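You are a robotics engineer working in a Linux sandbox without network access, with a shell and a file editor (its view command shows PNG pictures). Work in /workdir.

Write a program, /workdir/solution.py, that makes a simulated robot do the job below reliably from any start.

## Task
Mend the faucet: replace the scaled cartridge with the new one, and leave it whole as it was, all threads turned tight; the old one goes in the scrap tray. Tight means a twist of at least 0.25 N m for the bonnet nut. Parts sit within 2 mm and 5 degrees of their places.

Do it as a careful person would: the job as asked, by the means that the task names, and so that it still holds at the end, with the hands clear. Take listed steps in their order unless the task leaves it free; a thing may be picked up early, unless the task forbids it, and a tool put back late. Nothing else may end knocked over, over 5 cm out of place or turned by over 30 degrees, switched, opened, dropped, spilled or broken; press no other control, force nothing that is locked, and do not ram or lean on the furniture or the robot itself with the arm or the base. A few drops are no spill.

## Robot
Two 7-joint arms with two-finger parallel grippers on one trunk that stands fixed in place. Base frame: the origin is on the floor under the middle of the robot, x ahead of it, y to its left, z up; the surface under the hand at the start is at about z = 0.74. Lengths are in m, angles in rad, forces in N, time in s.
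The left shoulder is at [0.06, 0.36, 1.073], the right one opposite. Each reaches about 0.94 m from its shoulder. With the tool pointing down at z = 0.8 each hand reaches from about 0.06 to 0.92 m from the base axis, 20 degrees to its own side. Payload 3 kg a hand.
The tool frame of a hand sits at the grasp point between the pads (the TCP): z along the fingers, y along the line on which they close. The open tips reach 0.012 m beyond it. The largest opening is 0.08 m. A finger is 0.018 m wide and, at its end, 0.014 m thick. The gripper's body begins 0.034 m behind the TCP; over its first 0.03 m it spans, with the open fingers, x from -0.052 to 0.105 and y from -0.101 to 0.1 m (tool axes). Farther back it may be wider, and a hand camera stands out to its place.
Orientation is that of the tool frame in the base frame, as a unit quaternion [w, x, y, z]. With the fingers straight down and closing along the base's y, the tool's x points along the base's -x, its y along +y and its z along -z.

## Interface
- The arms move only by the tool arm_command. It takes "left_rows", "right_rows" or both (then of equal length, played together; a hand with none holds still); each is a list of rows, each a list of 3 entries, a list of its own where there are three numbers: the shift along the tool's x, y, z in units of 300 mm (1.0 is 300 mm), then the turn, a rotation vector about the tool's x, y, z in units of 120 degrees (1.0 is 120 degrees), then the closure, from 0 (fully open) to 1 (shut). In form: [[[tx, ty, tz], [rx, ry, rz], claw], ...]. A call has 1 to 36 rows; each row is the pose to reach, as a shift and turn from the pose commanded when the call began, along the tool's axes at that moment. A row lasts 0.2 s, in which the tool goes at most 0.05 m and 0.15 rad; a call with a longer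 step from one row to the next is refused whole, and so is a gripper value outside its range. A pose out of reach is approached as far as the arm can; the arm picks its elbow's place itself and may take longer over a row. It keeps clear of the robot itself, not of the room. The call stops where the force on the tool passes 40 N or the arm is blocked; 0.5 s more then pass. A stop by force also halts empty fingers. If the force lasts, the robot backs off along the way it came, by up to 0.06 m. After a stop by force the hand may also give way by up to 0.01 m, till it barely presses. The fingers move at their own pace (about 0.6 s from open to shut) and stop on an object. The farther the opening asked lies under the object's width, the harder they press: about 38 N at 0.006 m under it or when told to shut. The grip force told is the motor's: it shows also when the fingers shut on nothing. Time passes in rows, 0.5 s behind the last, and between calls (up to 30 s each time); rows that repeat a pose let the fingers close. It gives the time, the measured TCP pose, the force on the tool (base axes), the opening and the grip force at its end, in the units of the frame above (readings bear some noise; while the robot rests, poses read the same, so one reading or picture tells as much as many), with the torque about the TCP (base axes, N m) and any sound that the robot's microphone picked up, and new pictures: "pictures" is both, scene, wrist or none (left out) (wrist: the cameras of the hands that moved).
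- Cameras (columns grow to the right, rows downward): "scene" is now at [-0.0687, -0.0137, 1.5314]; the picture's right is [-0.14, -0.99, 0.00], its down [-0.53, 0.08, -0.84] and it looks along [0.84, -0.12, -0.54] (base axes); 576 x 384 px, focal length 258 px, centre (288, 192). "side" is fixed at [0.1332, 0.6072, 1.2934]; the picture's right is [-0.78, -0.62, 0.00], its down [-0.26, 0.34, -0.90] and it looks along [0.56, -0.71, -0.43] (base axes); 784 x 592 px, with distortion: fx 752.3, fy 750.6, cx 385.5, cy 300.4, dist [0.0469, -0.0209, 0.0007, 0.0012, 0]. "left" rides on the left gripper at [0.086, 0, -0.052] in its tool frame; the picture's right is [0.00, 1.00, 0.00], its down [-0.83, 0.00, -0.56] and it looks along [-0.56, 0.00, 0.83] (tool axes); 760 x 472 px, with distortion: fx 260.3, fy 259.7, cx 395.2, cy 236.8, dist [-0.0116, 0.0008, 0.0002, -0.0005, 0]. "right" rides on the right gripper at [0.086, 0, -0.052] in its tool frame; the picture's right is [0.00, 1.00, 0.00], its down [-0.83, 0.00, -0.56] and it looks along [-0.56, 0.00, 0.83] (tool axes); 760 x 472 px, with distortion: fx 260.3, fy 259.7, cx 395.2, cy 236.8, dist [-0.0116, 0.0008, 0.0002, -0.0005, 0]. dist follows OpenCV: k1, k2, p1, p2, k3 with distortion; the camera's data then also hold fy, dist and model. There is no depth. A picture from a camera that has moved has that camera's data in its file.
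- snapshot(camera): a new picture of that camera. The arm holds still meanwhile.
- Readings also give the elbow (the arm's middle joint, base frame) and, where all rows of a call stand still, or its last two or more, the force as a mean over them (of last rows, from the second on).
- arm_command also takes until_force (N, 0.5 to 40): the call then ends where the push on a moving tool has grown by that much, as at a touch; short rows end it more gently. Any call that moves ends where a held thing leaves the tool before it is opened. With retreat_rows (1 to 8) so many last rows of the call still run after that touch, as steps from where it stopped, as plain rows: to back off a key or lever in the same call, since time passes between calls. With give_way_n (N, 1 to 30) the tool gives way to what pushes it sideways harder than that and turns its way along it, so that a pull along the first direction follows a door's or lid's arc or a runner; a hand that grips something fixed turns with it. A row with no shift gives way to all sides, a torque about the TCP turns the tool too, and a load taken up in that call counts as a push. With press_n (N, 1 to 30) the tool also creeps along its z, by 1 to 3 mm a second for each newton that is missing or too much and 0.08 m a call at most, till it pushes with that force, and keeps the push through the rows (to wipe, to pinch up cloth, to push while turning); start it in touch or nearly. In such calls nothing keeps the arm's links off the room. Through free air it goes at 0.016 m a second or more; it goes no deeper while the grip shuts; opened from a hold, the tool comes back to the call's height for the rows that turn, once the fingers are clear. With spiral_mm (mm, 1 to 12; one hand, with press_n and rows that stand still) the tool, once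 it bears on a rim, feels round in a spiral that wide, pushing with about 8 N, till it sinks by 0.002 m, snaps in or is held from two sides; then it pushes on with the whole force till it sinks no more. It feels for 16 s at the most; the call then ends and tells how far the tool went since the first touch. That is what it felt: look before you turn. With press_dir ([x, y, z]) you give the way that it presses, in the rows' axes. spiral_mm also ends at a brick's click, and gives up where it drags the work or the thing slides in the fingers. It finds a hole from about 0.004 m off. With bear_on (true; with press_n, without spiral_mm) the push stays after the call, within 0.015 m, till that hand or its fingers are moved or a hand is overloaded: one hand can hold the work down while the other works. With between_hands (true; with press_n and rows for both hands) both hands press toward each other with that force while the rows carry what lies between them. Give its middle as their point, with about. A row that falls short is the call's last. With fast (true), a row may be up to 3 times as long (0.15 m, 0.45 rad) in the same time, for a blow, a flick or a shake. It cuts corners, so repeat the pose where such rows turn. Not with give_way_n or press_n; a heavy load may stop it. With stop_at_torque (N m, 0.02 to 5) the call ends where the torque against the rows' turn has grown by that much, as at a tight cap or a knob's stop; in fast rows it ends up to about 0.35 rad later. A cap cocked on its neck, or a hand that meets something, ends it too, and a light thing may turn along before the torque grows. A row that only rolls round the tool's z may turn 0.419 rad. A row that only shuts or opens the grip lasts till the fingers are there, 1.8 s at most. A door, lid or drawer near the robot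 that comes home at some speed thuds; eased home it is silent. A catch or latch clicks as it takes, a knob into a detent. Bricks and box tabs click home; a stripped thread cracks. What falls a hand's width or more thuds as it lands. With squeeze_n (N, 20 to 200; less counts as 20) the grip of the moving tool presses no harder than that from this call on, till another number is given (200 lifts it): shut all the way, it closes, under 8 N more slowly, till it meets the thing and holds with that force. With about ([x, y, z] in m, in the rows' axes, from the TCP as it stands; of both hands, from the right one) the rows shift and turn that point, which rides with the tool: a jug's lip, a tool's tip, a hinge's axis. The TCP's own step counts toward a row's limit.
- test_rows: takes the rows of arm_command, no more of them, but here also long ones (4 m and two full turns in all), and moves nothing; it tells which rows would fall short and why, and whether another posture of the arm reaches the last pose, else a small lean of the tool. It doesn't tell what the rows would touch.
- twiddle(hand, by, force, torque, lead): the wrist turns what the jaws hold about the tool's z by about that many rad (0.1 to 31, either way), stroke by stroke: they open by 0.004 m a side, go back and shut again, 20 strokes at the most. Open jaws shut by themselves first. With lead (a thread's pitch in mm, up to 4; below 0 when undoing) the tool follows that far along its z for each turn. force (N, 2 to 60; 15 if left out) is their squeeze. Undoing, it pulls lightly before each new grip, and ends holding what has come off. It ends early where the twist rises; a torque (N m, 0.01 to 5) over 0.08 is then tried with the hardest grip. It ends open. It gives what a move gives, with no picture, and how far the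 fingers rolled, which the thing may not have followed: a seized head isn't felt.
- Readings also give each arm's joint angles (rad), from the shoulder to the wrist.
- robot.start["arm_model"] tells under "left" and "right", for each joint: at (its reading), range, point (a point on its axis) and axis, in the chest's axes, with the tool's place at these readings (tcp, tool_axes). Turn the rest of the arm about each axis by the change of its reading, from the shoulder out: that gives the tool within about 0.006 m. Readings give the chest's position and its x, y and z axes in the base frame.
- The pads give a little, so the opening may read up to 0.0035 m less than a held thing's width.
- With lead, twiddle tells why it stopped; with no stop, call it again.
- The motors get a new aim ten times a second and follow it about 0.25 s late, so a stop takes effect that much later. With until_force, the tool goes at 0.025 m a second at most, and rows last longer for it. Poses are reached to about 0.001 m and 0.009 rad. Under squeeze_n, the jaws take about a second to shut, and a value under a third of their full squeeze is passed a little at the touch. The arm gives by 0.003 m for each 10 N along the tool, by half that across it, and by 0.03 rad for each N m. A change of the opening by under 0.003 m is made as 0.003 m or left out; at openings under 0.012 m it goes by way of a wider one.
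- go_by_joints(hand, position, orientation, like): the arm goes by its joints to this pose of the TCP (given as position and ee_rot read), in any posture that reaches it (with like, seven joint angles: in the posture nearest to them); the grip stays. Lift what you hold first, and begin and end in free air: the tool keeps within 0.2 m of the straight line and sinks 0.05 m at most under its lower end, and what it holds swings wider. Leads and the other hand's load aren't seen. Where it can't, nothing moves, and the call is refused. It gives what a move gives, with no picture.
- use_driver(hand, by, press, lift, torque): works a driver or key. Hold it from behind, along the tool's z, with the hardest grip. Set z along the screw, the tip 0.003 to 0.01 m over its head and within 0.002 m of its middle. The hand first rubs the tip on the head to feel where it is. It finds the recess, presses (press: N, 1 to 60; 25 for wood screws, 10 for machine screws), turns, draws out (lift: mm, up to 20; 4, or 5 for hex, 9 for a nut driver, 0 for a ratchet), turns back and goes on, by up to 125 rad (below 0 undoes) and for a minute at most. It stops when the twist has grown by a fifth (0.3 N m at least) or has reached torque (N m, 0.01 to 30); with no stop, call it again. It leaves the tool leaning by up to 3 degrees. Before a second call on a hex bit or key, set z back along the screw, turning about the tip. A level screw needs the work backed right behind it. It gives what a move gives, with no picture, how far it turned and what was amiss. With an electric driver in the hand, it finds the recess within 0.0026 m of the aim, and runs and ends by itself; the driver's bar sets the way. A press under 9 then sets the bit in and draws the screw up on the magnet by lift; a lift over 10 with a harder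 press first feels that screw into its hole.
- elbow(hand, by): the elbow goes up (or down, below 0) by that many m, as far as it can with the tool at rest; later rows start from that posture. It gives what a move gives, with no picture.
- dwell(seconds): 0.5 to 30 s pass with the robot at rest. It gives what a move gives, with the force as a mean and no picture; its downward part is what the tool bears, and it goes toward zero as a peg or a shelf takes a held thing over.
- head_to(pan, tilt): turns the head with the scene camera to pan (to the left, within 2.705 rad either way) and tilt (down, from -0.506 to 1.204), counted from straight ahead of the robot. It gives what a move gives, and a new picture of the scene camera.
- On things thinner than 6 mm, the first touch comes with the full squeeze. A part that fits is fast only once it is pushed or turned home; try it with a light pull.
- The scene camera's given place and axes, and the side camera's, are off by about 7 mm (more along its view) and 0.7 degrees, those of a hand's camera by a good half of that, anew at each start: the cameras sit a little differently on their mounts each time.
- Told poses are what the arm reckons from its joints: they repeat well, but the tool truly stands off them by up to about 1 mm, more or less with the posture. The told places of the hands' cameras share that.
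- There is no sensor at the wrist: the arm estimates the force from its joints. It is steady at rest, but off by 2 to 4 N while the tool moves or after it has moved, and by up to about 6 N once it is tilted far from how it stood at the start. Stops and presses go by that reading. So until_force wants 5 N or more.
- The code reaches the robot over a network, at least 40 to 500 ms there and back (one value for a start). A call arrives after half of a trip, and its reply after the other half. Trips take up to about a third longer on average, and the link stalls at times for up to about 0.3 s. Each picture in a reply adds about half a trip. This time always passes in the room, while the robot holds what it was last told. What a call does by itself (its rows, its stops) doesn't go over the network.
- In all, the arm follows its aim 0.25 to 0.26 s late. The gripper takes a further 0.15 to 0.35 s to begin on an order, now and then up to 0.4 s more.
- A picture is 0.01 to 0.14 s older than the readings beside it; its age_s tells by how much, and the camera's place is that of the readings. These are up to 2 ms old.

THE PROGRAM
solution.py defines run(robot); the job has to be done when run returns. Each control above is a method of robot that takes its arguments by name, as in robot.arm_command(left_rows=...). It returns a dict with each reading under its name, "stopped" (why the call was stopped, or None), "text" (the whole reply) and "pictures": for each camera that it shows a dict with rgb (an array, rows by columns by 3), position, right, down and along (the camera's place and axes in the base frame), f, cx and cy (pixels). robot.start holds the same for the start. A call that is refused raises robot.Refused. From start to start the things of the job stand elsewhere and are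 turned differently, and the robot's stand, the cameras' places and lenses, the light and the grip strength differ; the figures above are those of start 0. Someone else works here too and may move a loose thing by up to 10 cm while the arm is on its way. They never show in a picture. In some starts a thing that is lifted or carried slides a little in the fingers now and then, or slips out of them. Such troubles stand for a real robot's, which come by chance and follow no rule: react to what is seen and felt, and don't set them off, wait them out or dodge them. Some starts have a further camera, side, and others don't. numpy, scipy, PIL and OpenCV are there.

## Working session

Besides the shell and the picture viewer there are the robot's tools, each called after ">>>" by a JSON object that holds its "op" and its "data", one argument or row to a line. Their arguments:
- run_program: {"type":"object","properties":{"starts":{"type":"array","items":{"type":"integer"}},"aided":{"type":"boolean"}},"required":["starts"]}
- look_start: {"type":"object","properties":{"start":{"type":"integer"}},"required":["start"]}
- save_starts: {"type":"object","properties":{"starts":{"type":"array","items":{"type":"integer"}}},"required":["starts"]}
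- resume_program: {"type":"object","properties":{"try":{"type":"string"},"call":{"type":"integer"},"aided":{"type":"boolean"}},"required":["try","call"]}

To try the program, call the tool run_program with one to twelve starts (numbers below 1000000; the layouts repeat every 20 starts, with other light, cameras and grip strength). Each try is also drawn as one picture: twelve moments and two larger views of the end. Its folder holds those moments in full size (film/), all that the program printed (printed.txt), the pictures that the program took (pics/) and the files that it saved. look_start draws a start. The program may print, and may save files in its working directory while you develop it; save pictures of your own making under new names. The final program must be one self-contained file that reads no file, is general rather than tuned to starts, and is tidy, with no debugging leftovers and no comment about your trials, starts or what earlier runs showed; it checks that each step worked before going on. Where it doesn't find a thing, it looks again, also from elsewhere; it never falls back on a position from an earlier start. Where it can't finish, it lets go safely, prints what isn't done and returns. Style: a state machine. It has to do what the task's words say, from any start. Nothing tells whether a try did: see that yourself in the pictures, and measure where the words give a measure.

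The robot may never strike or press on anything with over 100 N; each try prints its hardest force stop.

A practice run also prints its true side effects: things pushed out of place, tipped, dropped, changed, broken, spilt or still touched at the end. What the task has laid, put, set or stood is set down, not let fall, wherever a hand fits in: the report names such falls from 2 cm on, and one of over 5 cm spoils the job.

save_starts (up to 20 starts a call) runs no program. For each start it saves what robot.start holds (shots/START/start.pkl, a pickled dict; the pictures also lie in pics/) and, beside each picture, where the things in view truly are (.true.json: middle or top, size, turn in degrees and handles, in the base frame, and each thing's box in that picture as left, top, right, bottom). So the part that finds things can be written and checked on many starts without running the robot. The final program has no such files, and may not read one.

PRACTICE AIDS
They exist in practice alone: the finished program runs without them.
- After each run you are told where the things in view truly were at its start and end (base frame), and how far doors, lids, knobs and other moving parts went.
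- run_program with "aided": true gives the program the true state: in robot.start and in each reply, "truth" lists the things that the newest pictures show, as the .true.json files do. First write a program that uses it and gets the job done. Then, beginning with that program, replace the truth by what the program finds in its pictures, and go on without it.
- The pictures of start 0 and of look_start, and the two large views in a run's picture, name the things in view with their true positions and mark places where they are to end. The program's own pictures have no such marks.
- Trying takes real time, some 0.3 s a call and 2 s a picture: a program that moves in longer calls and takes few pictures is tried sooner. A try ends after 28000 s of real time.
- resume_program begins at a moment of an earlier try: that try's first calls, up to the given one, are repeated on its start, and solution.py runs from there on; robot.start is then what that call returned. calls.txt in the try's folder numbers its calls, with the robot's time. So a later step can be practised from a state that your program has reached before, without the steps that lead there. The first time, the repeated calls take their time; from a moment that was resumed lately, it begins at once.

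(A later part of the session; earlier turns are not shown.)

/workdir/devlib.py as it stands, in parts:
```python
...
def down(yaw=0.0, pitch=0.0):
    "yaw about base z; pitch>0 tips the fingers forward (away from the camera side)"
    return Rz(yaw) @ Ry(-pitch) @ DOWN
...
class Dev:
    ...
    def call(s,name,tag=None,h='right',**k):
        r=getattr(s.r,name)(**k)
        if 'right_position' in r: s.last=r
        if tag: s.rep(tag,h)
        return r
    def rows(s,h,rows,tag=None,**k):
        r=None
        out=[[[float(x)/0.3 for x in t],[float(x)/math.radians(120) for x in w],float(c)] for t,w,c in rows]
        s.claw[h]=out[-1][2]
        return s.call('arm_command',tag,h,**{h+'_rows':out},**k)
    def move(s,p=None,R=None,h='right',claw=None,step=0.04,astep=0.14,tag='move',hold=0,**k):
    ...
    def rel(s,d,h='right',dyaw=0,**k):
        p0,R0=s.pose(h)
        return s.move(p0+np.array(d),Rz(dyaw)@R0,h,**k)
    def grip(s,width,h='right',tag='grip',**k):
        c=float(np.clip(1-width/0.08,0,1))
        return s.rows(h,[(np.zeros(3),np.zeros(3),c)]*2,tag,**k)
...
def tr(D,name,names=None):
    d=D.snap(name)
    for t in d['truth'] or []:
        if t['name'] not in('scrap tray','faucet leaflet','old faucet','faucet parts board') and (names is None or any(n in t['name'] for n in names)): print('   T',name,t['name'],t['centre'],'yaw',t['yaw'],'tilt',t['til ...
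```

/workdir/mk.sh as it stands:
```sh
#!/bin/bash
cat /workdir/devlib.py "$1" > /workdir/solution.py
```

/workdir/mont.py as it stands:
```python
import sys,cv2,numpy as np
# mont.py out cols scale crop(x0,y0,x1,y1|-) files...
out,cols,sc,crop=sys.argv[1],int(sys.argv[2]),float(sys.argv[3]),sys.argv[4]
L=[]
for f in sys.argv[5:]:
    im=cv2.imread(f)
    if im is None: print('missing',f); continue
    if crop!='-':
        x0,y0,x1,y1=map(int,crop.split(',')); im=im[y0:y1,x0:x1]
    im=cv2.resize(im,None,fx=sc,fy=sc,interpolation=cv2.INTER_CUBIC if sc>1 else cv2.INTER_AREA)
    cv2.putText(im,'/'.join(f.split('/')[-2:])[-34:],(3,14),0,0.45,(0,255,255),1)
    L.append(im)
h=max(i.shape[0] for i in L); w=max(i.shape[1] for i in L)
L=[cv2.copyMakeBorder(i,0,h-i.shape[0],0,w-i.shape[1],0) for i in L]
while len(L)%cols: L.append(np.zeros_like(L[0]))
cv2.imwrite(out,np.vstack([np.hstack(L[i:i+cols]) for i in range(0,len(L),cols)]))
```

>>> {"op": "resume_program", "data": {
  "try": "007_start0",
  "call": 86,
  "aided": true
}}

```text
start 0: the program ran to its end; ended at 286 s after 32 calls; force stops 0; side effects: new cartridge is still touched; picture: runs/008_start0/film.png
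truly, at the start (base frame, m): new cartridge middle [0.633, -0.238, 0.785], turned -165.0 degrees; trim dome middle [0.632, -0.099, 0.852], turned -90.0 degrees; faucet handle middle [0.632, -0.073, 0.891], turned -90.0 degrees; scrap tray top [0.707, 0.223, 0.744], turned -83.0 degrees; scrap tray middle [0.707, 0.223, 0.755], turned -83.0 degrees; faucet parts board middle [0.64, -0.328, 0.746], turned -97.0 degrees; old faucet middle [0.632, -0.05, 0.797], turned -90.0 degrees
truly, at the end (base frame, m): new cartridge middle [0.632, -0.098, 0.88], turned -90.0 degrees; bonnet nut middle [0.72, -0.3, 0.765], turned -105.0 degrees; trim dome middle [0.561, -0.328, 0.771], turned -90.0 degrees; faucet handle middle [0.661, -0.352, 0.768], turned -90.0 degrees; scaled cartridge middle [0.499, -0.099, 0.773], turned -91.0 degrees; scrap tray top [0.707, 0.223, 0.744], turned -83.0 degrees; old faucet middle [0.632, -0.05, 0.797], turned -90.0 degrees; faucet parts board middle [0.641, -0.328, 0.746], turned -97.0 degrees; faucet leaflet middle [0.924, -0.276, 0.873], turned -92.0 degrees; scrap tray middle [0.707, 0.223, 0.755], turned -83.0 degrees
9 p=[ 0.4976 -0.0996  0.9502] yaw=0.2 z=[ 0.002 -0.002 -1.   ] F=[1.1, 1.4, -0.5] T=[-0.09, 0.21, -0.07] w=0.08 g=0.1 j7=0.553 stop=None
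[y+.3] t=267.7 p=[ 0.4978 -0.0983  0.9501] yaw=0.2 z=[ 0.004 -0.004 -1.   ] F=[0.5, 0.2, -0.6] T=[-0.07, 0.09, -0.14] w=0.08 g=0.1 j7=0.555 stop=None
[y+.3] t=268.5 p=[ 0.4978 -0.0984  0.9501] yaw=0.2 z=[ 0.002 -0.002 -1.   ] F=[0.5, 0.1, -0.6] T=[-0.06, 0.09, -0.13] w=0.08 g=0.1 j7=0.555 stop=None
[y+.3] t=269.3 p=[ 0.4978 -0.0984  0.9501] yaw=0.2 z=[ 0.002 -0.002 -1.   ] F=[0.4, 0.0, -0.6] T=[-0.05, 0.08, -0.13] w=0.08 g=0.0 j7=0.555 stop=None
[y+.3] t=270.1 p=[ 0.4978 -0.0984  0.9501] yaw=0.2 z=[ 0.002 -0.002 -1.   ] F=[0.5, 0.0, -0.6] T=[-0.05, 0.08, -0.13] w=0.08 g=0.0 j7=0.555 stop=None
[rx] t=270.9 p=[ 0.4978 -0.0984  0.9501] yaw=0.2 z=[ 0.002 -0.002 -1.   ] F=[0.5, 0.1, -0.5] T=[-0.06, 0.09, -0.14] w=0.08 g=0.1 j7=0.555 stop=None
[rx] t=271.6 p=[ 0.4978 -0.0984  0.9501] yaw=0.2 z=[ 0.002 -0.002 -1.   ] F=[0.5, 0.1, -0.6] T=[-0.06, 0.09, -0.13] w=0.08 g=0.1 j7=0.555 stop=None
[rx] t=272.4 p=[ 0.4978 -0.0984  0.9501] yaw=0.2 z=[ 0.002 -0.002 -1.   ] F=[0.6, 0.2, -0.6] T=[-0.07, 0.1, -0.13] w=0.08 g=0.1 j7=0.555 stop=None
[rx] t=273.2 p=[ 0.4979 -0.0982  0.9502] yaw=0.2 z=[ 0.002  -0.01   -0.9999] F=[-0.1, -0.2, -1.0] T=[0.04, 0.06, -0.12] w=0.08 g=0.1 j7=0.565 stop=None
[move] t=278.4 p=[ 0.6338 -0.2384  0.8113] yaw=-74.8 z=[-0.0016  0.0012 -1.    ] F=[0.8, 1.0, 0.3] T=[-0.14, 0.19, 0.0] w=0.0317 g=0.1 j7=1.515 stop=None
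[grip] t=279.8 p=[ 0.6347 -0.238   0.8131] yaw=-74.8 z=[-0.0016  0.0012 -1.    ] F=[0.4, 0.5, 2.8] T=[-0.16, 0.08, 0.08] w=0.0084 g=38.0 j7=1.515 stop=None
   T a1 new cartridge [0.635, -0.238, 0.785] yaw -165.0 tilt 1 [0.752, 0.818]
[move] t=284.7 p=[ 0.6317 -0.0983  0.9207] yaw=0.1 z=[-0.002  0.006 -1.   ] F=[-0.6, 1.1, 0.3] T=[-0.2, 0.02, 0.0] w=0.0084 g=37.9 j7=0.499 stop=None
   T a2 new cartridge [0.631, -0.098, 0.893] yaw -90.0 tilt 1 [0.859, 0.926]
[move] t=286.3 p=[ 0.6324 -0.0982  0.9077] yaw=0.1 z=[-0.004  0.006 -1.   ] F=[-0.1, 0.5, 1.4] T=[-0.02, 0.09, 0.03] w=0.0084 g=37.4 j7=0.503 stop=stopped in row 5 (right hand): the force on the tool changed by as much as was asked; the commanded pose now lies on the row's line, as far along as the tool got
      stopped in row 5 (right hand): the force on the tool changed by as much as was asked; the commanded pose now lies on the row's line, as far along as the tool got
   T a3 new cartridge [0.632, -0.098, 0.88] yaw -90.0 tilt 1 [0.846, 0.913]
```

```bash
cd /workdir; cut -c1-130 runs/008_start0/printed.txt | head -20; tail -1 runs/008_start0/calls.txt; python3 mont.py v/b.png 3 1.5 200,20,560,400 runs/008_start0/a?.png
```

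```text
[move] t=260.6 p=[ 0.4983 -0.0999  0.9505] yaw=0.2 z=[ 0.004 -0.002 -1.   ] F=[0.3, -0.2, -0.8] T=[0.01, 0.14, -0.14] w=0.08 g=0.0
[zero] t=261.4 p=[ 0.4986 -0.0998  0.9502] yaw=0.2 z=[ 0.002 -0.002 -1.   ] F=[0.2, -0.3, -0.7] T=[0.02, 0.14, -0.13] w=0.08 g=0.1
[zero] t=262.2 p=[ 0.4986 -0.0998  0.9501] yaw=0.2 z=[ 0.002 -0.002 -1.   ] F=[0.3, -0.3, -0.6] T=[0.01, 0.14, -0.13] w=0.08 g=0.0
[x-.3] t=263.0 p=[ 0.4986 -0.0998  0.9501] yaw=0.2 z=[ 0.002 -0.002 -1.   ] F=[0.4, -0.2, -0.7] T=[0.0, 0.15, -0.14] w=0.08 g=0.1 
[x-.3] t=263.8 p=[ 0.4986 -0.0998  0.9501] yaw=0.2 z=[ 0.002 -0.002 -1.   ] F=[0.2, -0.2, -0.6] T=[0.0, 0.14, -0.14] w=0.08 g=0.0 
[x-.3] t=264.6 p=[ 0.4986 -0.0998  0.9501] yaw=0.2 z=[ 0.002 -0.002 -1.   ] F=[0.3, -0.2, -0.7] T=[0.0, 0.15, -0.13] w=0.08 g=0.0 
[x-.3] t=265.3 p=[ 0.4975 -0.0996  0.9502] yaw=0.2 z=[ 0.002 -0.002 -1.   ] F=[1.2, 1.4, -0.7] T=[-0.09, 0.22, -0.07] w=0.08 g=0.0
[x-.3] t=266.1 p=[ 0.4976 -0.0995  0.9502] yaw=0.2 z=[ 0.002 -0.002 -1.   ] F=[1.1, 1.5, -0.6] T=[-0.1, 0.22, -0.07] w=0.08 g=0.1 
[y+.3] t=266.9 p=[ 0.4976 -0.0996  0.9502] yaw=0.2 z=[ 0.002 -0.002 -1.   ] F=[1.1, 1.4, -0.5] T=[-0.09, 0.21, -0.07] w=0.08 g=0.1
[y+.3] t=267.7 p=[ 0.4978 -0.0983  0.9501] yaw=0.2 z=[ 0.004 -0.004 -1.   ] F=[0.5, 0.2, -0.6] T=[-0.07, 0.09, -0.14] w=0.08 g=0.1
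[y+.3] t=268.5 p=[ 0.4978 -0.0984  0.9501] yaw=0.2 z=[ 0.002 -0.002 -1.   ] F=[0.5, 0.1, -0.6] T=[-0.06, 0.09, -0.13] w=0.08 g=0.1
[y+.3] t=269.3 p=[ 0.4978 -0.0984  0.9501] yaw=0.2 z=[ 0.002 -0.002 -1.   ] F=[0.4, 0.0, -0.6] T=[-0.05, 0.08, -0.13] w=0.08 g=0.0
[y+.3] t=270.1 p=[ 0.4978 -0.0984  0.9501] yaw=0.2 z=[ 0.002 -0.002 -1.   ] F=[0.5, 0.0, -0.6] T=[-0.05, 0.08, -0.13] w=0.08 g=0.0
[rx] t=270.9 p=[ 0.4978 -0.0984  0.9501] yaw=0.2 z=[ 0.002 -0.002 -1.   ] F=[0.5, 0.1, -0.5] T=[-0.06, 0.09, -0.14] w=0.08 g=0.1 j
[rx] t=271.6 p=[ 0.4978 -0.0984  0.9501] yaw=0.2 z=[ 0.002 -0.002 -1.   ] F=[0.5, 0.1, -0.6] T=[-0.06, 0.09, -0.13] w=0.08 g=0.1 j
[rx] t=272.4 p=[ 0.4978 -0.0984  0.9501] yaw=0.2 z=[ 0.002 -0.002 -1.   ] F=[0.6, 0.2, -0.6] T=[-0.07, 0.1, -0.13] w=0.08 g=0.1 j7
[rx] t=273.2 p=[ 0.4979 -0.0982  0.9502] yaw=0.2 z=[ 0.002  -0.01   -0.9999] F=[-0.1, -0.2, -1.0] T=[0.04, 0.06, -0.12] w=0.08 g=0
[move] t=278.4 p=[ 0.6338 -0.2384  0.8113] yaw=-74.8 z=[-0.0016  0.0012 -1.    ] F=[0.8, 1.0, 0.3] T=[-0.14, 0.19, 0.0] w=0.0317 g
[grip] t=279.8 p=[ 0.6347 -0.238   0.8131] yaw=-74.8 z=[-0.0016  0.0012 -1.    ] F=[0.4, 0.5, 2.8] T=[-0.16, 0.08, 0.08] w=0.0084 
   T a1 new cartridge [0.635, -0.238, 0.785] yaw -165.0 tilt 1 [0.752, 0.818]
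118 286.4 s snapshot
```

View /workdir/v/b.png

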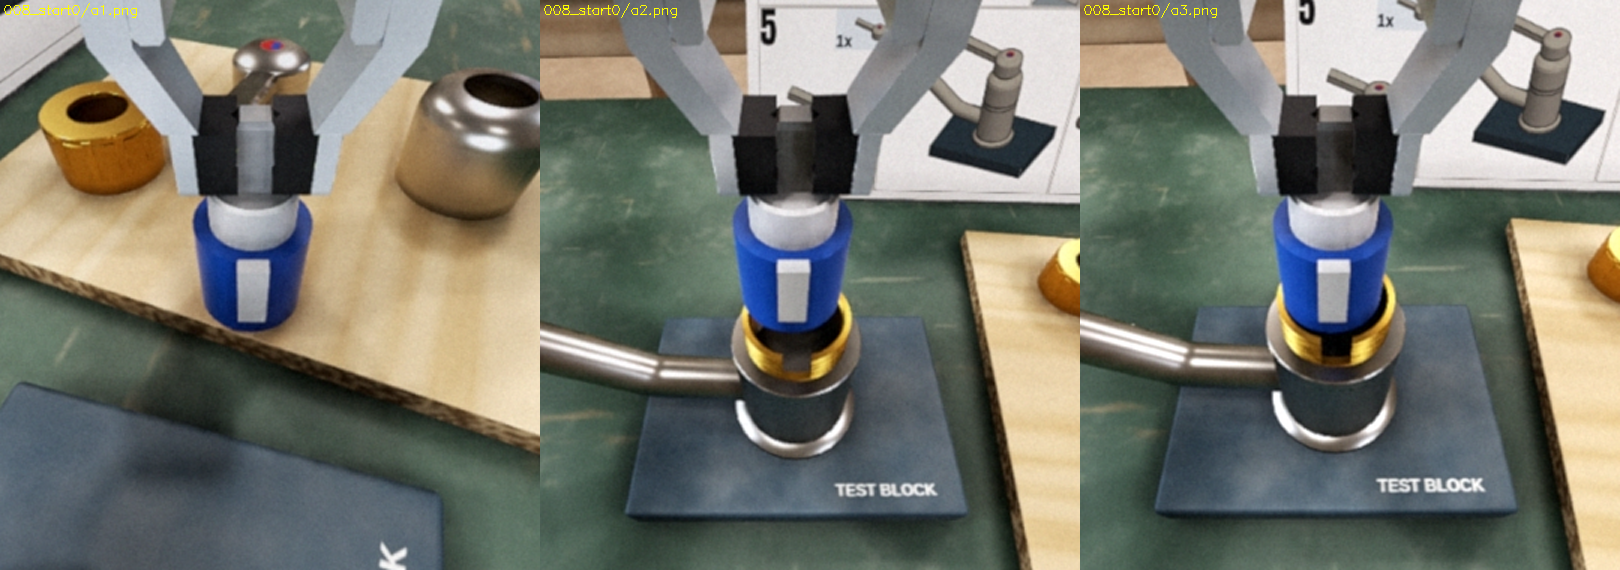

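```bash
cd /workdir; cat > ex/e8.py <<'EOF'
def run(robot):
    D=Dev(robot)
    F=np.array([0.632,-0.099]); z=np.zeros(3)
    D.rows('right',[(z,z,1)]*10,'spiral',press_n=10,spiral_mm=3); tr(D,'a1',['new'])
    D.rows('right',[(z,z,1)]*10,'press',press_n=10); tr(D,'a2',['new'])
    D.grip(0.05); tr(D,'a3',['new'])
    D.rel([0,0,0.06],tag=None)
    D.move([0.72,-0.30,0.94],down(0,0),tag=None,claw=0)
    D.move([0.72,-0.30,0.80],down(0,0),tag=None)
    D.move([0.72,-0.30,0.774],down(0,0))
    D.grip(0); tr(D,'a4',['nut'])
    D.move([0.72,-0.30,0.94],down(0,0),tag=None)
    D.move([F[0],F[1],0.94],down(0,0),tag=None)
    D.move([F[0],F[1],0.90],down(0,0)); tr(D,'a5',['nut'])
    D.rel([0,0,-0.045],until_force=6,step=0.005); tr(D,'a6',['nut','new'])
EOF
./mk.sh ex/e8.py
```

```text
(no output)
```

>>> {"op": "resume_program", "data": {
  "try": "008_start0",
  "call": 118,
  "aided": true
}}

```text
start 0: the program ran to its end; ended at 310 s after 18 calls; force stops 0; side effects: faucet nut is still touched; picture: runs/009_start0/film.png
truly, at the start (base frame, m): new cartridge middle [0.633, -0.238, 0.785], turned -165.0 degrees; trim dome middle [0.632, -0.099, 0.852], turned -90.0 degrees; faucet handle middle [0.632, -0.073, 0.891], turned -90.0 degrees; scrap tray top [0.707, 0.223, 0.744], turned -83.0 degrees; scrap tray middle [0.707, 0.223, 0.755], turned -83.0 degrees; faucet parts board middle [0.64, -0.328, 0.746], turned -97.0 degrees; old faucet middle [0.632, -0.05, 0.797], turned -90.0 degrees
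truly, at the end (base frame, m): new cartridge middle [0.631, -0.099, 0.858], turned -90.0 degrees; bonnet nut middle [0.632, -0.099, 0.855], turned -105.0 degrees; trim dome middle [0.561, -0.328, 0.771], turned -90.0 degrees; faucet handle middle [0.661, -0.352, 0.768], turned -90.0 degrees; scaled cartridge middle [0.499, -0.099, 0.773], turned -91.0 degrees; scrap tray top [0.707, 0.223, 0.744], turned -83.0 degrees; old faucet middle [0.632, -0.05, 0.797], turned -90.0 degrees; faucet parts board middle [0.641, -0.328, 0.746], turned -97.0 degrees; faucet leaflet middle [0.924, -0.276, 0.873], turned -92.0 degrees; scrap tray middle [0.707, 0.223, 0.755], turned -83.0 degrees
[spiral] t=289.9 p=[ 0.631  -0.0992  0.8856] yaw=0.1 z=[ 0.002 -0.002 -1.   ] F=[-0.4, 0.7, 1.7] T=[-0.19, -0.02, 0.09] w=0.0084 g=38.0 j7=0.518 stop=stopped in row 10 (right hand): it sank and bears again, or is held from two sides; the commanded pose is now the measured one
      the right tool went since the first touch: [-0.0009, -0.0005, -0.0215] | stopped in row 10 (right hand): it sank and bears again, or is held from two sides; the commanded pose is now the measured one
   T a1 new cartridge [0.631, -0.099, 0.858] yaw -90.0 tilt 0 [0.825, 0.891]
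[press] t=292.6 p=[ 0.6312 -0.0991  0.8856] yaw=0.1 z=[ 0.002 -0.002 -1.   ] F=[-2.6, -0.5, 9.3] T=[-0.15, 0.06, 0.08] w=0.0084 g=38.1 j7=0.518 stop=None
   T a2 new cartridge [0.631, -0.099, 0.858] yaw -90.0 tilt 0 [0.825, 0.891]
[grip] t=295.5 p=[ 0.6311 -0.0992  0.8856] yaw=0.1 z=[ 0.002 -0.002 -1.   ] F=[-0.6, 0.0, 1.2] T=[-0.11, -0.02, 0.08] w=0.0502 g=0.0 j7=0.518 stop=None
   T a3 new cartridge [0.631, -0.099, 0.858] yaw -90.0 tilt 0 [0.825, 0.891]
[move] t=300.6 p=[ 0.7204 -0.3002  0.7741] yaw=0.2 z=[ 0.    -0.002 -1.   ] F=[0.7, 0.3, 1.1] T=[-0.13, 0.19, 0.08] w=0.08 g=0.0 j7=0.15 stop=None
[grip] t=302.4 p=[ 0.7204 -0.2999  0.7737] yaw=0.1 z=[ 0.    -0.002 -1.   ] F=[-0.4, -1.3, 1.1] T=[0.01, 0.02, 0.09] w=0.047 g=38.3 j7=0.152 stop=None
   T a4 bonnet nut [0.72, -0.3, 0.765] yaw -105.0 tilt 0 [0.752, 0.779]
[move] t=306.9 p=[ 0.6322 -0.098   0.8997] yaw=-0.0 z=[ 0.002  0.006 -1.   ] F=[-1.0, 1.0, -0.3] T=[-0.23, -0.08, -0.07] w=0.047 g=38.3 j7=0.499 stop=None
   T a5 bonnet nut [0.632, -0.098, 0.892] yaw -105.0 tilt 0 [0.878, 0.905]
[move] t=309.6 p=[ 0.6327 -0.0994  0.8639] yaw=-0.0 z=[ 0.002  0.002 -1.   ] F=[0.0, 1.1, 0.5] T=[-0.2, -0.03, 0.11] w=0.047 g=38.3 j7=0.51 stop=stopped in row 10 (right hand): the force on the tool changed by as much as was asked; the commanded pose now lies on the row's line, as far along as the tool got
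      stopped in row 10 (right hand): the force on the tool changed by as much as was asked; the commanded pose now lies on the row's line, as far along as the tool got
   T a6 new cartridge [0.631, -0.099, 0.858] yaw -90.0 tilt 0 [0.825, 0.891]
   T a6 bonnet nut [0.632, -0.099, 0.855] yaw -105.0 tilt 0 [0.842, 0.869]
```

```bash
cd /workdir; cut -c1-330 runs/009_start0/printed.txt | head -9; tail -1 runs/009_start0/calls.txt; python3 mont.py v/b.png 3 1.3 200,20,560,360 runs/009_start0/a?.png
```

```text
[spiral] t=289.9 p=[ 0.631  -0.0992  0.8856] yaw=0.1 z=[ 0.002 -0.002 -1.   ] F=[-0.4, 0.7, 1.7] T=[-0.19, -0.02, 0.09] w=0.0084 g=38.0 j7=0.518 stop=stopped in row 10 (right hand): it sank and bears again, or is held from two sides; the commanded pose is now the measured one
      the right tool went since the first touch: [-0.0009, -0.0005, -0.0215] | stopped in row 10 (right hand): it sank and bears again, or is held from two sides; the commanded pose is now the measured one
   T a1 new cartridge [0.631, -0.099, 0.858] yaw -90.0 tilt 0 [0.825, 0.891]
[press] t=292.6 p=[ 0.6312 -0.0991  0.8856] yaw=0.1 z=[ 0.002 -0.002 -1.   ] F=[-2.6, -0.5, 9.3] T=[-0.15, 0.06, 0.08] w=0.0084 g=38.1 j7=0.518 stop=None
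   T a2 new cartridge [0.631, -0.099, 0.858] yaw -90.0 tilt 0 [0.825, 0.891]
[grip] t=295.5 p=[ 0.6311 -0.0992  0.8856] yaw=0.1 z=[ 0.002 -0.002 -1.   ] F=[-0.6, 0.0, 1.2] T=[-0.11, -0.02, 0.08] w=0.0502 g=0.0 j7=0.518 stop=None
   T a3 new cartridge [0.631, -0.099, 0.858] yaw -90.0 tilt 0 [0.825, 0.891]
[move] t=300.6 p=[ 0.7204 -0.3002  0.7741] yaw=0.2 z=[ 0.    -0.002 -1.   ] F=[0.7, 0.3, 1.1] T=[-0.13, 0.19, 0.08] w=0.08 g=0.0 j7=0.15 stop=None
[grip] t=302.4 p=[ 0.7204 -0.2999  0.7737] yaw=0.1 z=[ 0.    -0.002 -1.   ] F=[-0.4, -1.3, 1.1] T=[0.01, 0.02, 0.09] w=0.047 g=38.3 j7=0.152 stop=None
136 309.7 s snapshot
```

View /workdir/v/b.png

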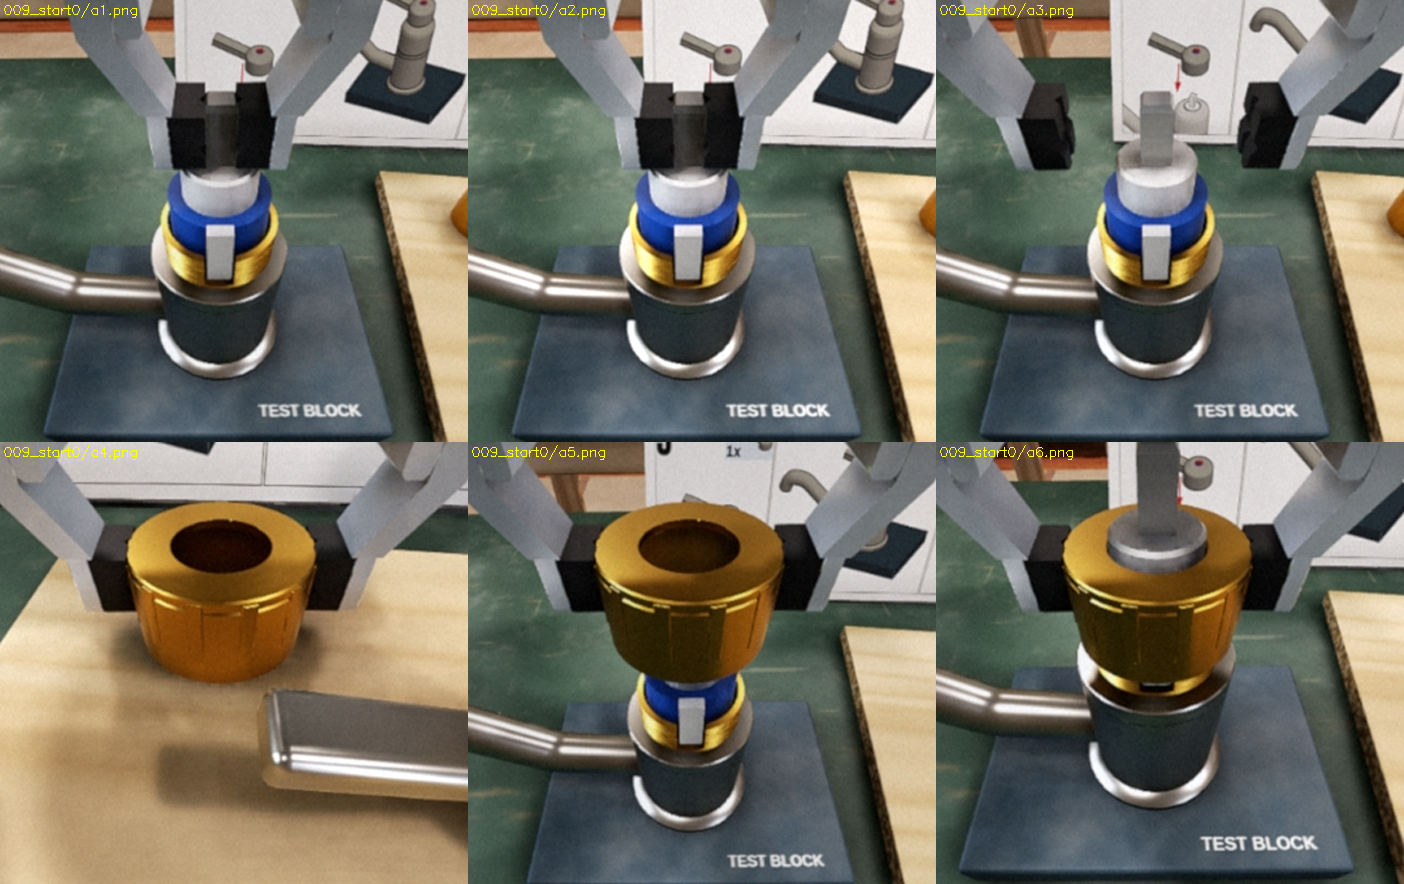

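```bash
cd /workdir
cat > ex/e9.py <<'EOF'
def run(robot):
    D=Dev(robot)
    F=np.array([0.632,-0.099]); z=np.zeros(3)
    for i in range(4):
        r=D.call('twiddle','tw',hand='right',by=12.5,force=25,lead=1.5,torque=0.5)
        tr(D,f'a{i}',['nut'])
        if r['stopped']: break
    print(r['text'])
EOF
./mk.sh ex/e9.py
```

```text
(no output)
```

>>> {"op": "resume_program", "data": {
  "try": "009_start0",
  "call": 136,
  "aided": true
}}

```text
start 0: the program ran to its end; ended at 434 s after 6 calls; force stops 0; side effects: none; picture: runs/010_start0/film.png
truly, at the start (base frame, m): new cartridge middle [0.633, -0.238, 0.785], turned -165.0 degrees; trim dome middle [0.632, -0.099, 0.852], turned -90.0 degrees; faucet handle middle [0.632, -0.073, 0.891], turned -90.0 degrees; scrap tray top [0.707, 0.223, 0.744], turned -83.0 degrees; scrap tray middle [0.707, 0.223, 0.755], turned -83.0 degrees; faucet parts board middle [0.64, -0.328, 0.746], turned -97.0 degrees; old faucet middle [0.632, -0.05, 0.797], turned -90.0 degrees
truly, at the end (base frame, m): new cartridge middle [0.631, -0.099, 0.858], turned -90.0 degrees; bonnet nut middle [0.632, -0.099, 0.849], turned -114.0 degrees; trim dome middle [0.561, -0.328, 0.771], turned -90.0 degrees; faucet handle middle [0.661, -0.352, 0.768], turned -90.0 degrees; scaled cartridge middle [0.499, -0.099, 0.773], turned -91.0 degrees; scrap tray top [0.707, 0.223, 0.744], turned -83.0 degrees; old faucet middle [0.632, -0.05, 0.797], turned -90.0 degrees; faucet parts board middle [0.641, -0.328, 0.746], turned -97.0 degrees; faucet leaflet middle [0.924, -0.276, 0.873], turned -92.0 degrees; scrap tray middle [0.707, 0.223, 0.755], turned -83.0 degrees
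[tw] t=364.3 p=[ 0.6316 -0.0991  0.8619] yaw=2.9 z=[ 0.002  0.    -1.   ] F=[0.7, 0.8, 0.2] T=[-0.12, 0.03, 0.03] w=0.0712 g=0.1 j7=0.314 stop=None
      fingers rolled: 12.497 | strokes: 6
   T a0 bonnet nut [0.632, -0.099, 0.852] yaw -102.0 tilt 0 [0.839, 0.866]
[tw] t=419.7 p=[ 0.632  -0.0995  0.8583] yaw=6.1 z=[-0.0059 -0.0023 -1.    ] F=[-1.0, 1.0, -1.0] T=[-0.01, -0.17, -0.04] w=0.0712 g=0.0 j7=0.305 stop=None
      fingers rolled: 12.497 | strokes: 6
   T a1 bonnet nut [0.632, -0.099, 0.849] yaw -99.0 tilt 0 [0.836, 0.863]
[tw] t=434.2 p=[ 0.6316 -0.0995  0.8582] yaw=-10.8 z=[-0.006   0.0006 -1.    ] F=[0.5, 0.4, -0.5] T=[-0.11, 0.15, 0.11] w=0.0714 g=0.0 j7=0.571 stop=the twist at the wrist rose to the torque asked for
      fingers rolled: 0.192 | strokes: 2 | stopped: the twist at the wrist rose to the torque asked for
   T a2 bonnet nut [0.632, -0.099, 0.849] yaw -114.0 tilt 0 [0.836, 0.863]
t: 434.2
left_position: [0.5599, 0.1821, 1.1009]
left_ee_rot: [0.0, 0.001, 1.0, 0.0]
left_wrist_force: [-0.7, 0.4, -0.2]
left_mean force: [-0.66, 0.41, -0.13]
left_wrist_torque: [0.08, -0.12, -0.05]
left_width: 0.08
left_finger_force: 0.0
left_joint angles: [0.253, -0.072, 0.087, 2.077, 0.007, 1.138, 0.335]
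left_elbow: [0.115, 0.3379, 1.394]
right_position: [0.6316, -0.0995, 0.8582]
right_ee_rot: [-0.003, 0.094, 0.996, 0.0]
right_wrist_force: [0.5, 0.4, -0.5]
right_mean force: [0.37, 0.44, -0.62]
right_wrist_torque: [-0.11, 0.15, 0.11]
right_width: 0.0714
right_finger_force: 0.0
right_joint angles: [0.504, 0.527, -0.08, 1.913, 0.068, 0.71, 0.571]
right_elbow: [0.2649, -0.2552, 1.305]
chest position: [-0.0, 0.0001, 1.0731]
chest axes: [[1.0, 0.0, 0.0], [0.0, 1.0, 0.0], [0.0, 0.0, 1.0]]
head pan, tilt: [-0.143, 0.565]
fingers rolled: 0.192
strokes: 2
stopped: the twist at the wrist rose to the torque asked for
```

```bash
cd /workdir; tail -1 runs/010_start0/calls.txt; cat > ex/e10.py <<'EOF'
def run(robot):
    D=Dev(robot); D.claw['right']=0.1
    F=np.array([0.632,-0.099]); z=np.zeros(3)
    D.move([F[0],F[1],0.94],down(0,0),tag=None,claw=0)
    P=[0.561,-0.328]
    D.move(P+[0.94],down(0,0),tag=None)
    D.move(P+[0.80],down(0,0),tag=None)
    D.move(P+[0.781],down(0,0))
    D.grip(0)
    D.move(P+[0.94],down(0,0),tag=None)
    D.move([F[0],F[1],0.94],down(0,0),tag=None)
    D.move([F[0],F[1],0.90],down(0,0))
    D.rel([0,0,-0.045],until_force=6,step=0.005); tr(D,'a1',['dome'])
    D.rows('right',[(z,z,1)]*10,'press',press_n=10); tr(D,'a2',['dome'])
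    D.rows('right',[(z,z,1)]*10,'press',press_n=20); tr(D,'a3',['dome'])
    D.grip(0.08)
    D.move([F[0],F[1],0.94],down(0,0),tag=None,claw=0)
    P=[0.6605,-0.3785]; Y=math.pi/2
    D.move(P+[0.94],down(Y,0),tag=None)
    D.move(P+[0.80],down(Y,0),tag=None)
    D.move(P+[0.766],down(Y,0))
    D.grip(0)
    D.move(P+[0.94],down(Y,0),tag=None)
    D.move([F[0],F[1],0.94],down(Y,0),tag=None)
    D.move([F[0],F[1],0.915],down(Y,0)); tr(D,'a4',['handle'])
    D.rel([0,0,-0.035],until_force=6,step=0.005); tr(D,'a5',['handle'])
    D.rows('right',[(z,z,1)]*10,'spiral',press_n=10,spiral_mm=3); tr(D,'a6',['handle'])
    D.rows('right',[(z,z,1)]*10,'press',press_n=25); tr(D,'a7',['handle'])
    D.grip(0.08)
    D.move([F[0],F[1],0.98],down(Y,0),tag=None); tr(D,'a8')
EOF
./mk.sh ex/e10.py
```

```text
142 434.2 s snapshot
```

>>> {"op": "resume_program", "data": {
  "try": "010_start0",
  "call": 142,
  "aided": true
}}

```text
start 0: the program ran to its end; ended at 486 s after 33 calls; force stops 0; side effects: none; picture: runs/011_start0/film.png
truly, at the start (base frame, m): new cartridge middle [0.633, -0.238, 0.785], turned -165.0 degrees; trim dome middle [0.632, -0.099, 0.852], turned -90.0 degrees; faucet handle middle [0.632, -0.073, 0.891], turned -90.0 degrees; scrap tray top [0.707, 0.223, 0.744], turned -83.0 degrees; scrap tray middle [0.707, 0.223, 0.755], turned -83.0 degrees; faucet parts board middle [0.64, -0.328, 0.746], turned -97.0 degrees; old faucet middle [0.632, -0.05, 0.797], turned -90.0 degrees
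truly, at the end (base frame, m): new cartridge middle [0.631, -0.099, 0.858], turned -90.0 degrees; bonnet nut middle [0.632, -0.099, 0.849], turned -114.0 degrees; trim dome middle [0.632, -0.099, 0.852], turned -90.0 degrees; faucet handle middle [0.632, -0.073, 0.891], turned -90.0 degrees; scaled cartridge middle [0.499, -0.099, 0.773], turned -91.0 degrees; scrap tray top [0.707, 0.223, 0.744], turned -83.0 degrees; old faucet middle [0.632, -0.05, 0.797], turned -90.0 degrees; faucet parts board middle [0.641, -0.328, 0.746], turned -97.0 degrees; faucet leaflet middle [0.924, -0.276, 0.873], turned -92.0 degrees; scrap tray middle [0.707, 0.223, 0.755], turned -83.0 degrees
 0.18, 0.09] w=0.0798 g=0.1 j7=0.401 stop=None
[move] t=463.6 p=[ 0.6601 -0.3788  0.7662] yaw=90.0 z=[ 0.0042 -0.0014 -1.    ] F=[-0.1, 0.9, 1.1] T=[-0.13, -0.1, 0.09] w=0.0798 g=0.1 j7=-1.571 stop=None
[grip] t=465.8 p=[ 0.66   -0.3788  0.7657] yaw=90.0 z=[ 0.0042 -0.0014 -1.    ] F=[-1.1, 0.4, 0.2] T=[-0.06, -0.21, 0.08] w=0.042 g=37.8 j7=-1.571 stop=None
[move] t=470.4 p=[ 0.632  -0.1001  0.9146] yaw=90.1 z=[ 0.0014  0.0014 -1.    ] F=[-0.5, 0.9, -1.4] T=[-0.13, -0.07, 0.12] w=0.042 g=39.3 j7=-1.08 stop=None
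   T a4 faucet handle [0.632, -0.073, 0.917] yaw -91.0 tilt 0 [0.901, 0.933]
[move] t=472.7 p=[ 0.6323 -0.1001  0.8899] yaw=90.0 z=[ 0.0014  0.0014 -1.    ] F=[-1.2, 0.4, 1.8] T=[-0.09, -0.11, 0.05] w=0.042 g=37.7 j7=-1.073 stop=stopped in row 8 (right hand): the force on the tool changed by as much as was asked; the commanded pose now lies on the row's line, as far along as the tool got
      stopped in row 8 (right hand): the force on the tool changed by as much as was asked; the commanded pose now lies on the row's line, as far along as the tool got
   T a5 faucet handle [0.633, -0.073, 0.892] yaw -91.0 tilt 0 [0.876, 0.908]
[spiral] t=479.2 p=[ 0.6318 -0.1004  0.8899] yaw=90.6 z=[ 0.0085  0.0057 -0.9999] F=[1.0, -0.6, 1.1] T=[0.0, 0.16, 0.05] w=0.042 g=38.1 j7=-1.08 stop=stopped in row 10 (right hand): it sank and bears again, or is held from two sides; the commanded pose is now the measured one
      the right tool went since the first touch: [-0.0006, -0.0004, 0.0001] | stopped in row 10 (right hand): it sank and bears again, or is held from two sides; the commanded pose is now the measured one
   T a6 faucet handle [0.632, -0.073, 0.892] yaw -90.0 tilt 0 [0.876, 0.909]
[press] t=481.9 p=[ 0.6319 -0.0997  0.8886] yaw=90.6 z=[ 0.007   0.0043 -1.    ] F=[-9.6, -4.9, 26.6] T=[-0.04, 0.25, 0.1] w=0.042 g=38.7 j7=-1.08 stop=None
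      heard: snap
   T a7 faucet handle [0.632, -0.073, 0.891] yaw -90.0 tilt 0 [0.875, 0.907]
[grip] t=484.3 p=[ 0.6319 -0.0997  0.8886] yaw=90.6 z=[ 0.007   0.0043 -1.    ] F=[-0.4, -1.5, -0.2] T=[0.07, -0.11, 0.07] w=0.08 g=0.0 j7=-1.08 stop=None
   T a8 new cartridge [0.631, -0.099, 0.858] yaw -90.0 tilt 0 [0.825, 0.891]
   T a8 bonnet nut [0.632, -0.099, 0.849] yaw -114.0 tilt 0 [0.836, 0.863]
   T a8 trim dome [0.632, -0.099, 0.852] yaw -90.0 tilt 0 [0.832, 0.871]
   T a8 faucet handle [0.632, -0.073, 0.891] yaw -90.0 tilt 0 [0.875, 0.907]
   T a8 scaled cartridge [0.499, -0.099, 0.773] yaw -91.0 tilt 0 [0.74, 0.806]
```

```bash
cd /workdir; cut -c1-250 runs/011_start0/printed.txt | head -22; cat > ex/e11.py <<'EOF'
def run(robot):
    D=Dev(robot); D.claw['right']=0.1
    D.rel([0,0,0.002])
    for tq in (0.5,0.7,0.9,1.2,1.6):
        r=D.call('twiddle','tw',hand='right',by=3,force=25,lead=1.5,torque=tq)
        tr(D,f'a{tq}',['nut'])
EOF
./mk.sh ex/e11.py
```

```text
[move] t=441.0 p=[ 0.5611 -0.3277  0.7811] yaw=-0.2 z=[-0.006 -0.004 -1.   ] F=[-0.6, 0.2, 2.4] T=[-0.02, 0.04, -0.05] w=0.08 g=0.1 j7=-0.031 stop=None
[grip] t=442.9 p=[ 0.561  -0.3277  0.7809] yaw=-0.1 z=[-0.006 -0.004 -1.   ] F=[-1.1, -0.1, 1.8] T=[-0.01, 0.0, -0.02] w=0.0548 g=37.6 j7=-0.031 stop=None
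[move] t=447.0 p=[ 0.6325 -0.0993  0.9009] yaw=0.2 z=[ 0.002 -0.006 -1.   ] F=[-1.8, -0.5, 1.8] T=[0.0, -0.04, -0.06] w=0.0548 g=37.5 j7=0.405 stop=None
[move] t=449.7 p=[ 0.6321 -0.0988  0.8624] yaw=0.3 z=[ 0.    -0.008 -1.   ] F=[-0.5, -0.5, 2.6] T=[0.01, 0.06, 0.11] w=0.0548 g=38.0 j7=0.403 stop=stopped in row 10 (right hand): the force on the tool changed by as much as was asked; the commanded po
      stopped in row 10 (right hand): the force on the tool changed by as much as was asked; the commanded pose now lies on the row's line, as far along as the tool got
   T a1 trim dome [0.632, -0.099, 0.853] yaw -89.0 tilt 1 [0.833, 0.873]
[press] t=452.4 p=[ 0.6321 -0.0989  0.8619] yaw=0.2 z=[ 0.004 -0.008 -1.   ] F=[-3.7, -1.4, 9.8] T=[-0.05, -0.02, 0.09] w=0.0548 g=37.8 j7=0.405 stop=None
   T a2 trim dome [0.633, -0.099, 0.853] yaw -90.0 tilt 1 [0.833, 0.873]
[press] t=455.1 p=[ 0.6317 -0.0992  0.8607] yaw=0.3 z=[ 0.004 -0.004 -1.   ] F=[-7.1, -2.9, 19.2] T=[-0.15, 0.2, 0.13] w=0.0548 g=38.5 j7=0.401 stop=None
      heard: snap
   T a3 trim dome [0.632, -0.099, 0.852] yaw -90.0 tilt 0 [0.832, 0.871]
[grip] t=457.5 p=[ 0.6317 -0.0992  0.8607] yaw=0.3 z=[ 0.004 -0.004 -1.   ] F=[0.3, 1.1, 0.9] T=[-0.17, 0.18, 0.09] w=0.0798 g=0.1 j7=0.401 stop=None
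[move] t=463.6 p=[ 0.6601 -0.3788  0.7662] yaw=90.0 z=[ 0.0042 -0.0014 -1.    ] F=[-0.1, 0.9, 1.1] T=[-0.13, -0.1, 0.09] w=0.0798 g=0.1 j7=-1.571 stop=None
[grip] t=465.8 p=[ 0.66   -0.3788  0.7657] yaw=90.0 z=[ 0.0042 -0.0014 -1.    ] F=[-1.1, 0.4, 0.2] T=[-0.06, -0.21, 0.08] w=0.042 g=37.8 j7=-1.571 stop=None
[move] t=470.4 p=[ 0.632  -0.1001  0.9146] yaw=90.1 z=[ 0.0014  0.0014 -1.    ] F=[-0.5, 0.9, -1.4] T=[-0.13, -0.07, 0.12] w=0.042 g=39.3 j7=-1.08 stop=None
   T a4 faucet handle [0.632, -0.073, 0.917] yaw -91.0 tilt 0 [0.901, 0.933]
[move] t=472.7 p=[ 0.6323 -0.1001  0.8899] yaw=90.0 z=[ 0.0014  0.0014 -1.    ] F=[-1.2, 0.4, 1.8] T=[-0.09, -0.11, 0.05] w=0.042 g=37.7 j7=-1.073 stop=stopped in row 8 (right hand): the force on the tool changed by as much as was asked; the commande
      stopped in row 8 (right hand): the force on the tool changed by as much as was asked; the commanded pose now lies on the row's line, as far along as the tool got
   T a5 faucet handle [0.633, -0.073, 0.892] yaw -91.0 tilt 0 [0.876, 0.908]
[spiral] t=479.2 p=[ 0.6318 -0.1004  0.8899] yaw=90.6 z=[ 0.0085  0.0057 -0.9999] F=[1.0, -0.6, 1.1] T=[0.0, 0.16, 0.05] w=0.042 g=38.1 j7=-1.08 stop=stopped in row 10 (right hand): it sank and bears again, or is held from two sides; the commanded po
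      the right tool went since the first touch: [-0.0006, -0.0004, 0.0001] | stopped in row 10 (right hand): it sank and bears again, or is held from two sides; the commanded pose is now the measured one
   T a6 faucet handle [0.632, -0.073, 0.892] yaw -90.0 tilt 0 [0.876, 0.909]
```

>>> {"op": "resume_program", "data": {
  "try": "010_start0",
  "call": 142,
  "aided": true
}}

```text
start 0: the program ran to its end; ended at 556 s after 11 calls; force stops 0; side effects: none; picture: runs/012_start0/film.png
truly, at the start (base frame, m): new cartridge middle [0.633, -0.238, 0.785], turned -165.0 degrees; trim dome middle [0.632, -0.099, 0.852], turned -90.0 degrees; faucet handle middle [0.632, -0.073, 0.891], turned -90.0 degrees; scrap tray top [0.707, 0.223, 0.744], turned -83.0 degrees; scrap tray middle [0.707, 0.223, 0.755], turned -83.0 degrees; faucet parts board middle [0.64, -0.328, 0.746], turned -97.0 degrees; old faucet middle [0.632, -0.05, 0.797], turned -90.0 degrees
truly, at the end (base frame, m): new cartridge middle [0.631, -0.099, 0.858], turned -91.0 degrees; bonnet nut middle [0.632, -0.1, 0.849], turned -118.0 degrees; trim dome middle [0.561, -0.328, 0.771], turned -90.0 degrees; faucet handle middle [0.661, -0.352, 0.768], turned -90.0 degrees; scaled cartridge middle [0.499, -0.099, 0.773], turned -91.0 degrees; scrap tray top [0.707, 0.223, 0.744], turned -83.0 degrees; old faucet middle [0.632, -0.05, 0.797], turned -90.0 degrees; faucet parts board middle [0.641, -0.328, 0.746], turned -97.0 degrees; faucet leaflet middle [0.924, -0.276, 0.873], turned -92.0 degrees; scrap tray middle [0.707, 0.223, 0.755], turned -83.0 degrees
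[move] t=435.1 p=[ 0.6316 -0.099   0.8605] yaw=-10.8 z=[-0.006   0.0006 -1.    ] F=[-0.6, -0.2, -1.6] T=[0.02, -0.03, -0.07] w=0.0714 g=0.3 j7=0.571 stop=None
[tw] t=457.4 p=[ 0.6321 -0.0989  0.861 ] yaw=-62.1 z=[-0.0017  0.001  -1.    ] F=[-0.5, -1.4, -0.7] T=[0.09, 0.08, 0.0] w=0.0714 g=0.0 j7=1.365 stop=None
      fingers rolled: 3.002 | strokes: 3
   T a0.5 bonnet nut [0.632, -0.099, 0.849] yaw -116.0 tilt 0 [0.836, 0.863]
[tw] t=487.2 p=[ 0.6309 -0.0996  0.8616] yaw=6.2 z=[ 0.002   0.0001 -1.    ] F=[0.6, 1.4, -0.4] T=[-0.11, 0.15, 0.04] w=0.0735 g=0.0 j7=0.305 stop=None
      fingers rolled: 3.002 | strokes: 3
   T a0.7 bonnet nut [0.632, -0.099, 0.849] yaw -117.0 tilt 0 [0.836, 0.863]
[tw] t=508.1 p=[ 0.6304 -0.0985  0.8618] yaw=-45.3 z=[-0.0029  0.0034 -1.    ] F=[-0.4, 0.1, 0.0] T=[-0.02, -0.02, 0.06] w=0.0735 g=0.0 j7=1.134 stop=None
      fingers rolled: 3.002 | strokes: 3
   T a0.9 bonnet nut [0.632, -0.099, 0.849] yaw -117.0 tilt 0 [0.836, 0.863]
[tw] t=527.4 p=[ 0.6303 -0.0989  0.8631] yaw=-96.1 z=[ 0.0003  0.0056 -1.    ] F=[1.3, -0.7, -0.5] T=[0.13, 0.3, 0.04] w=0.072 g=0.0 j7=1.95 stop=None
      fingers rolled: 3.002 | strokes: 2
   T a1.2 bonnet nut [0.632, -0.099, 0.849] yaw -118.0 tilt 0 [0.836, 0.863]
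[tw] t=555.4 p=[ 0.6317 -0.0992  0.8633] yaw=-87.7 z=[-0.0016  0.007  -1.    ] F=[-1.1, 0.3, 0.7] T=[-0.06, 0.08, 0.01] w=0.0727 g=0.1 j7=1.792 stop=None
      fingers rolled: 3.002 | strokes: 3
   T a1.6 bonnet nut [0.632, -0.1, 0.849] yaw -118.0 tilt 0 [0.836, 0.863]
```

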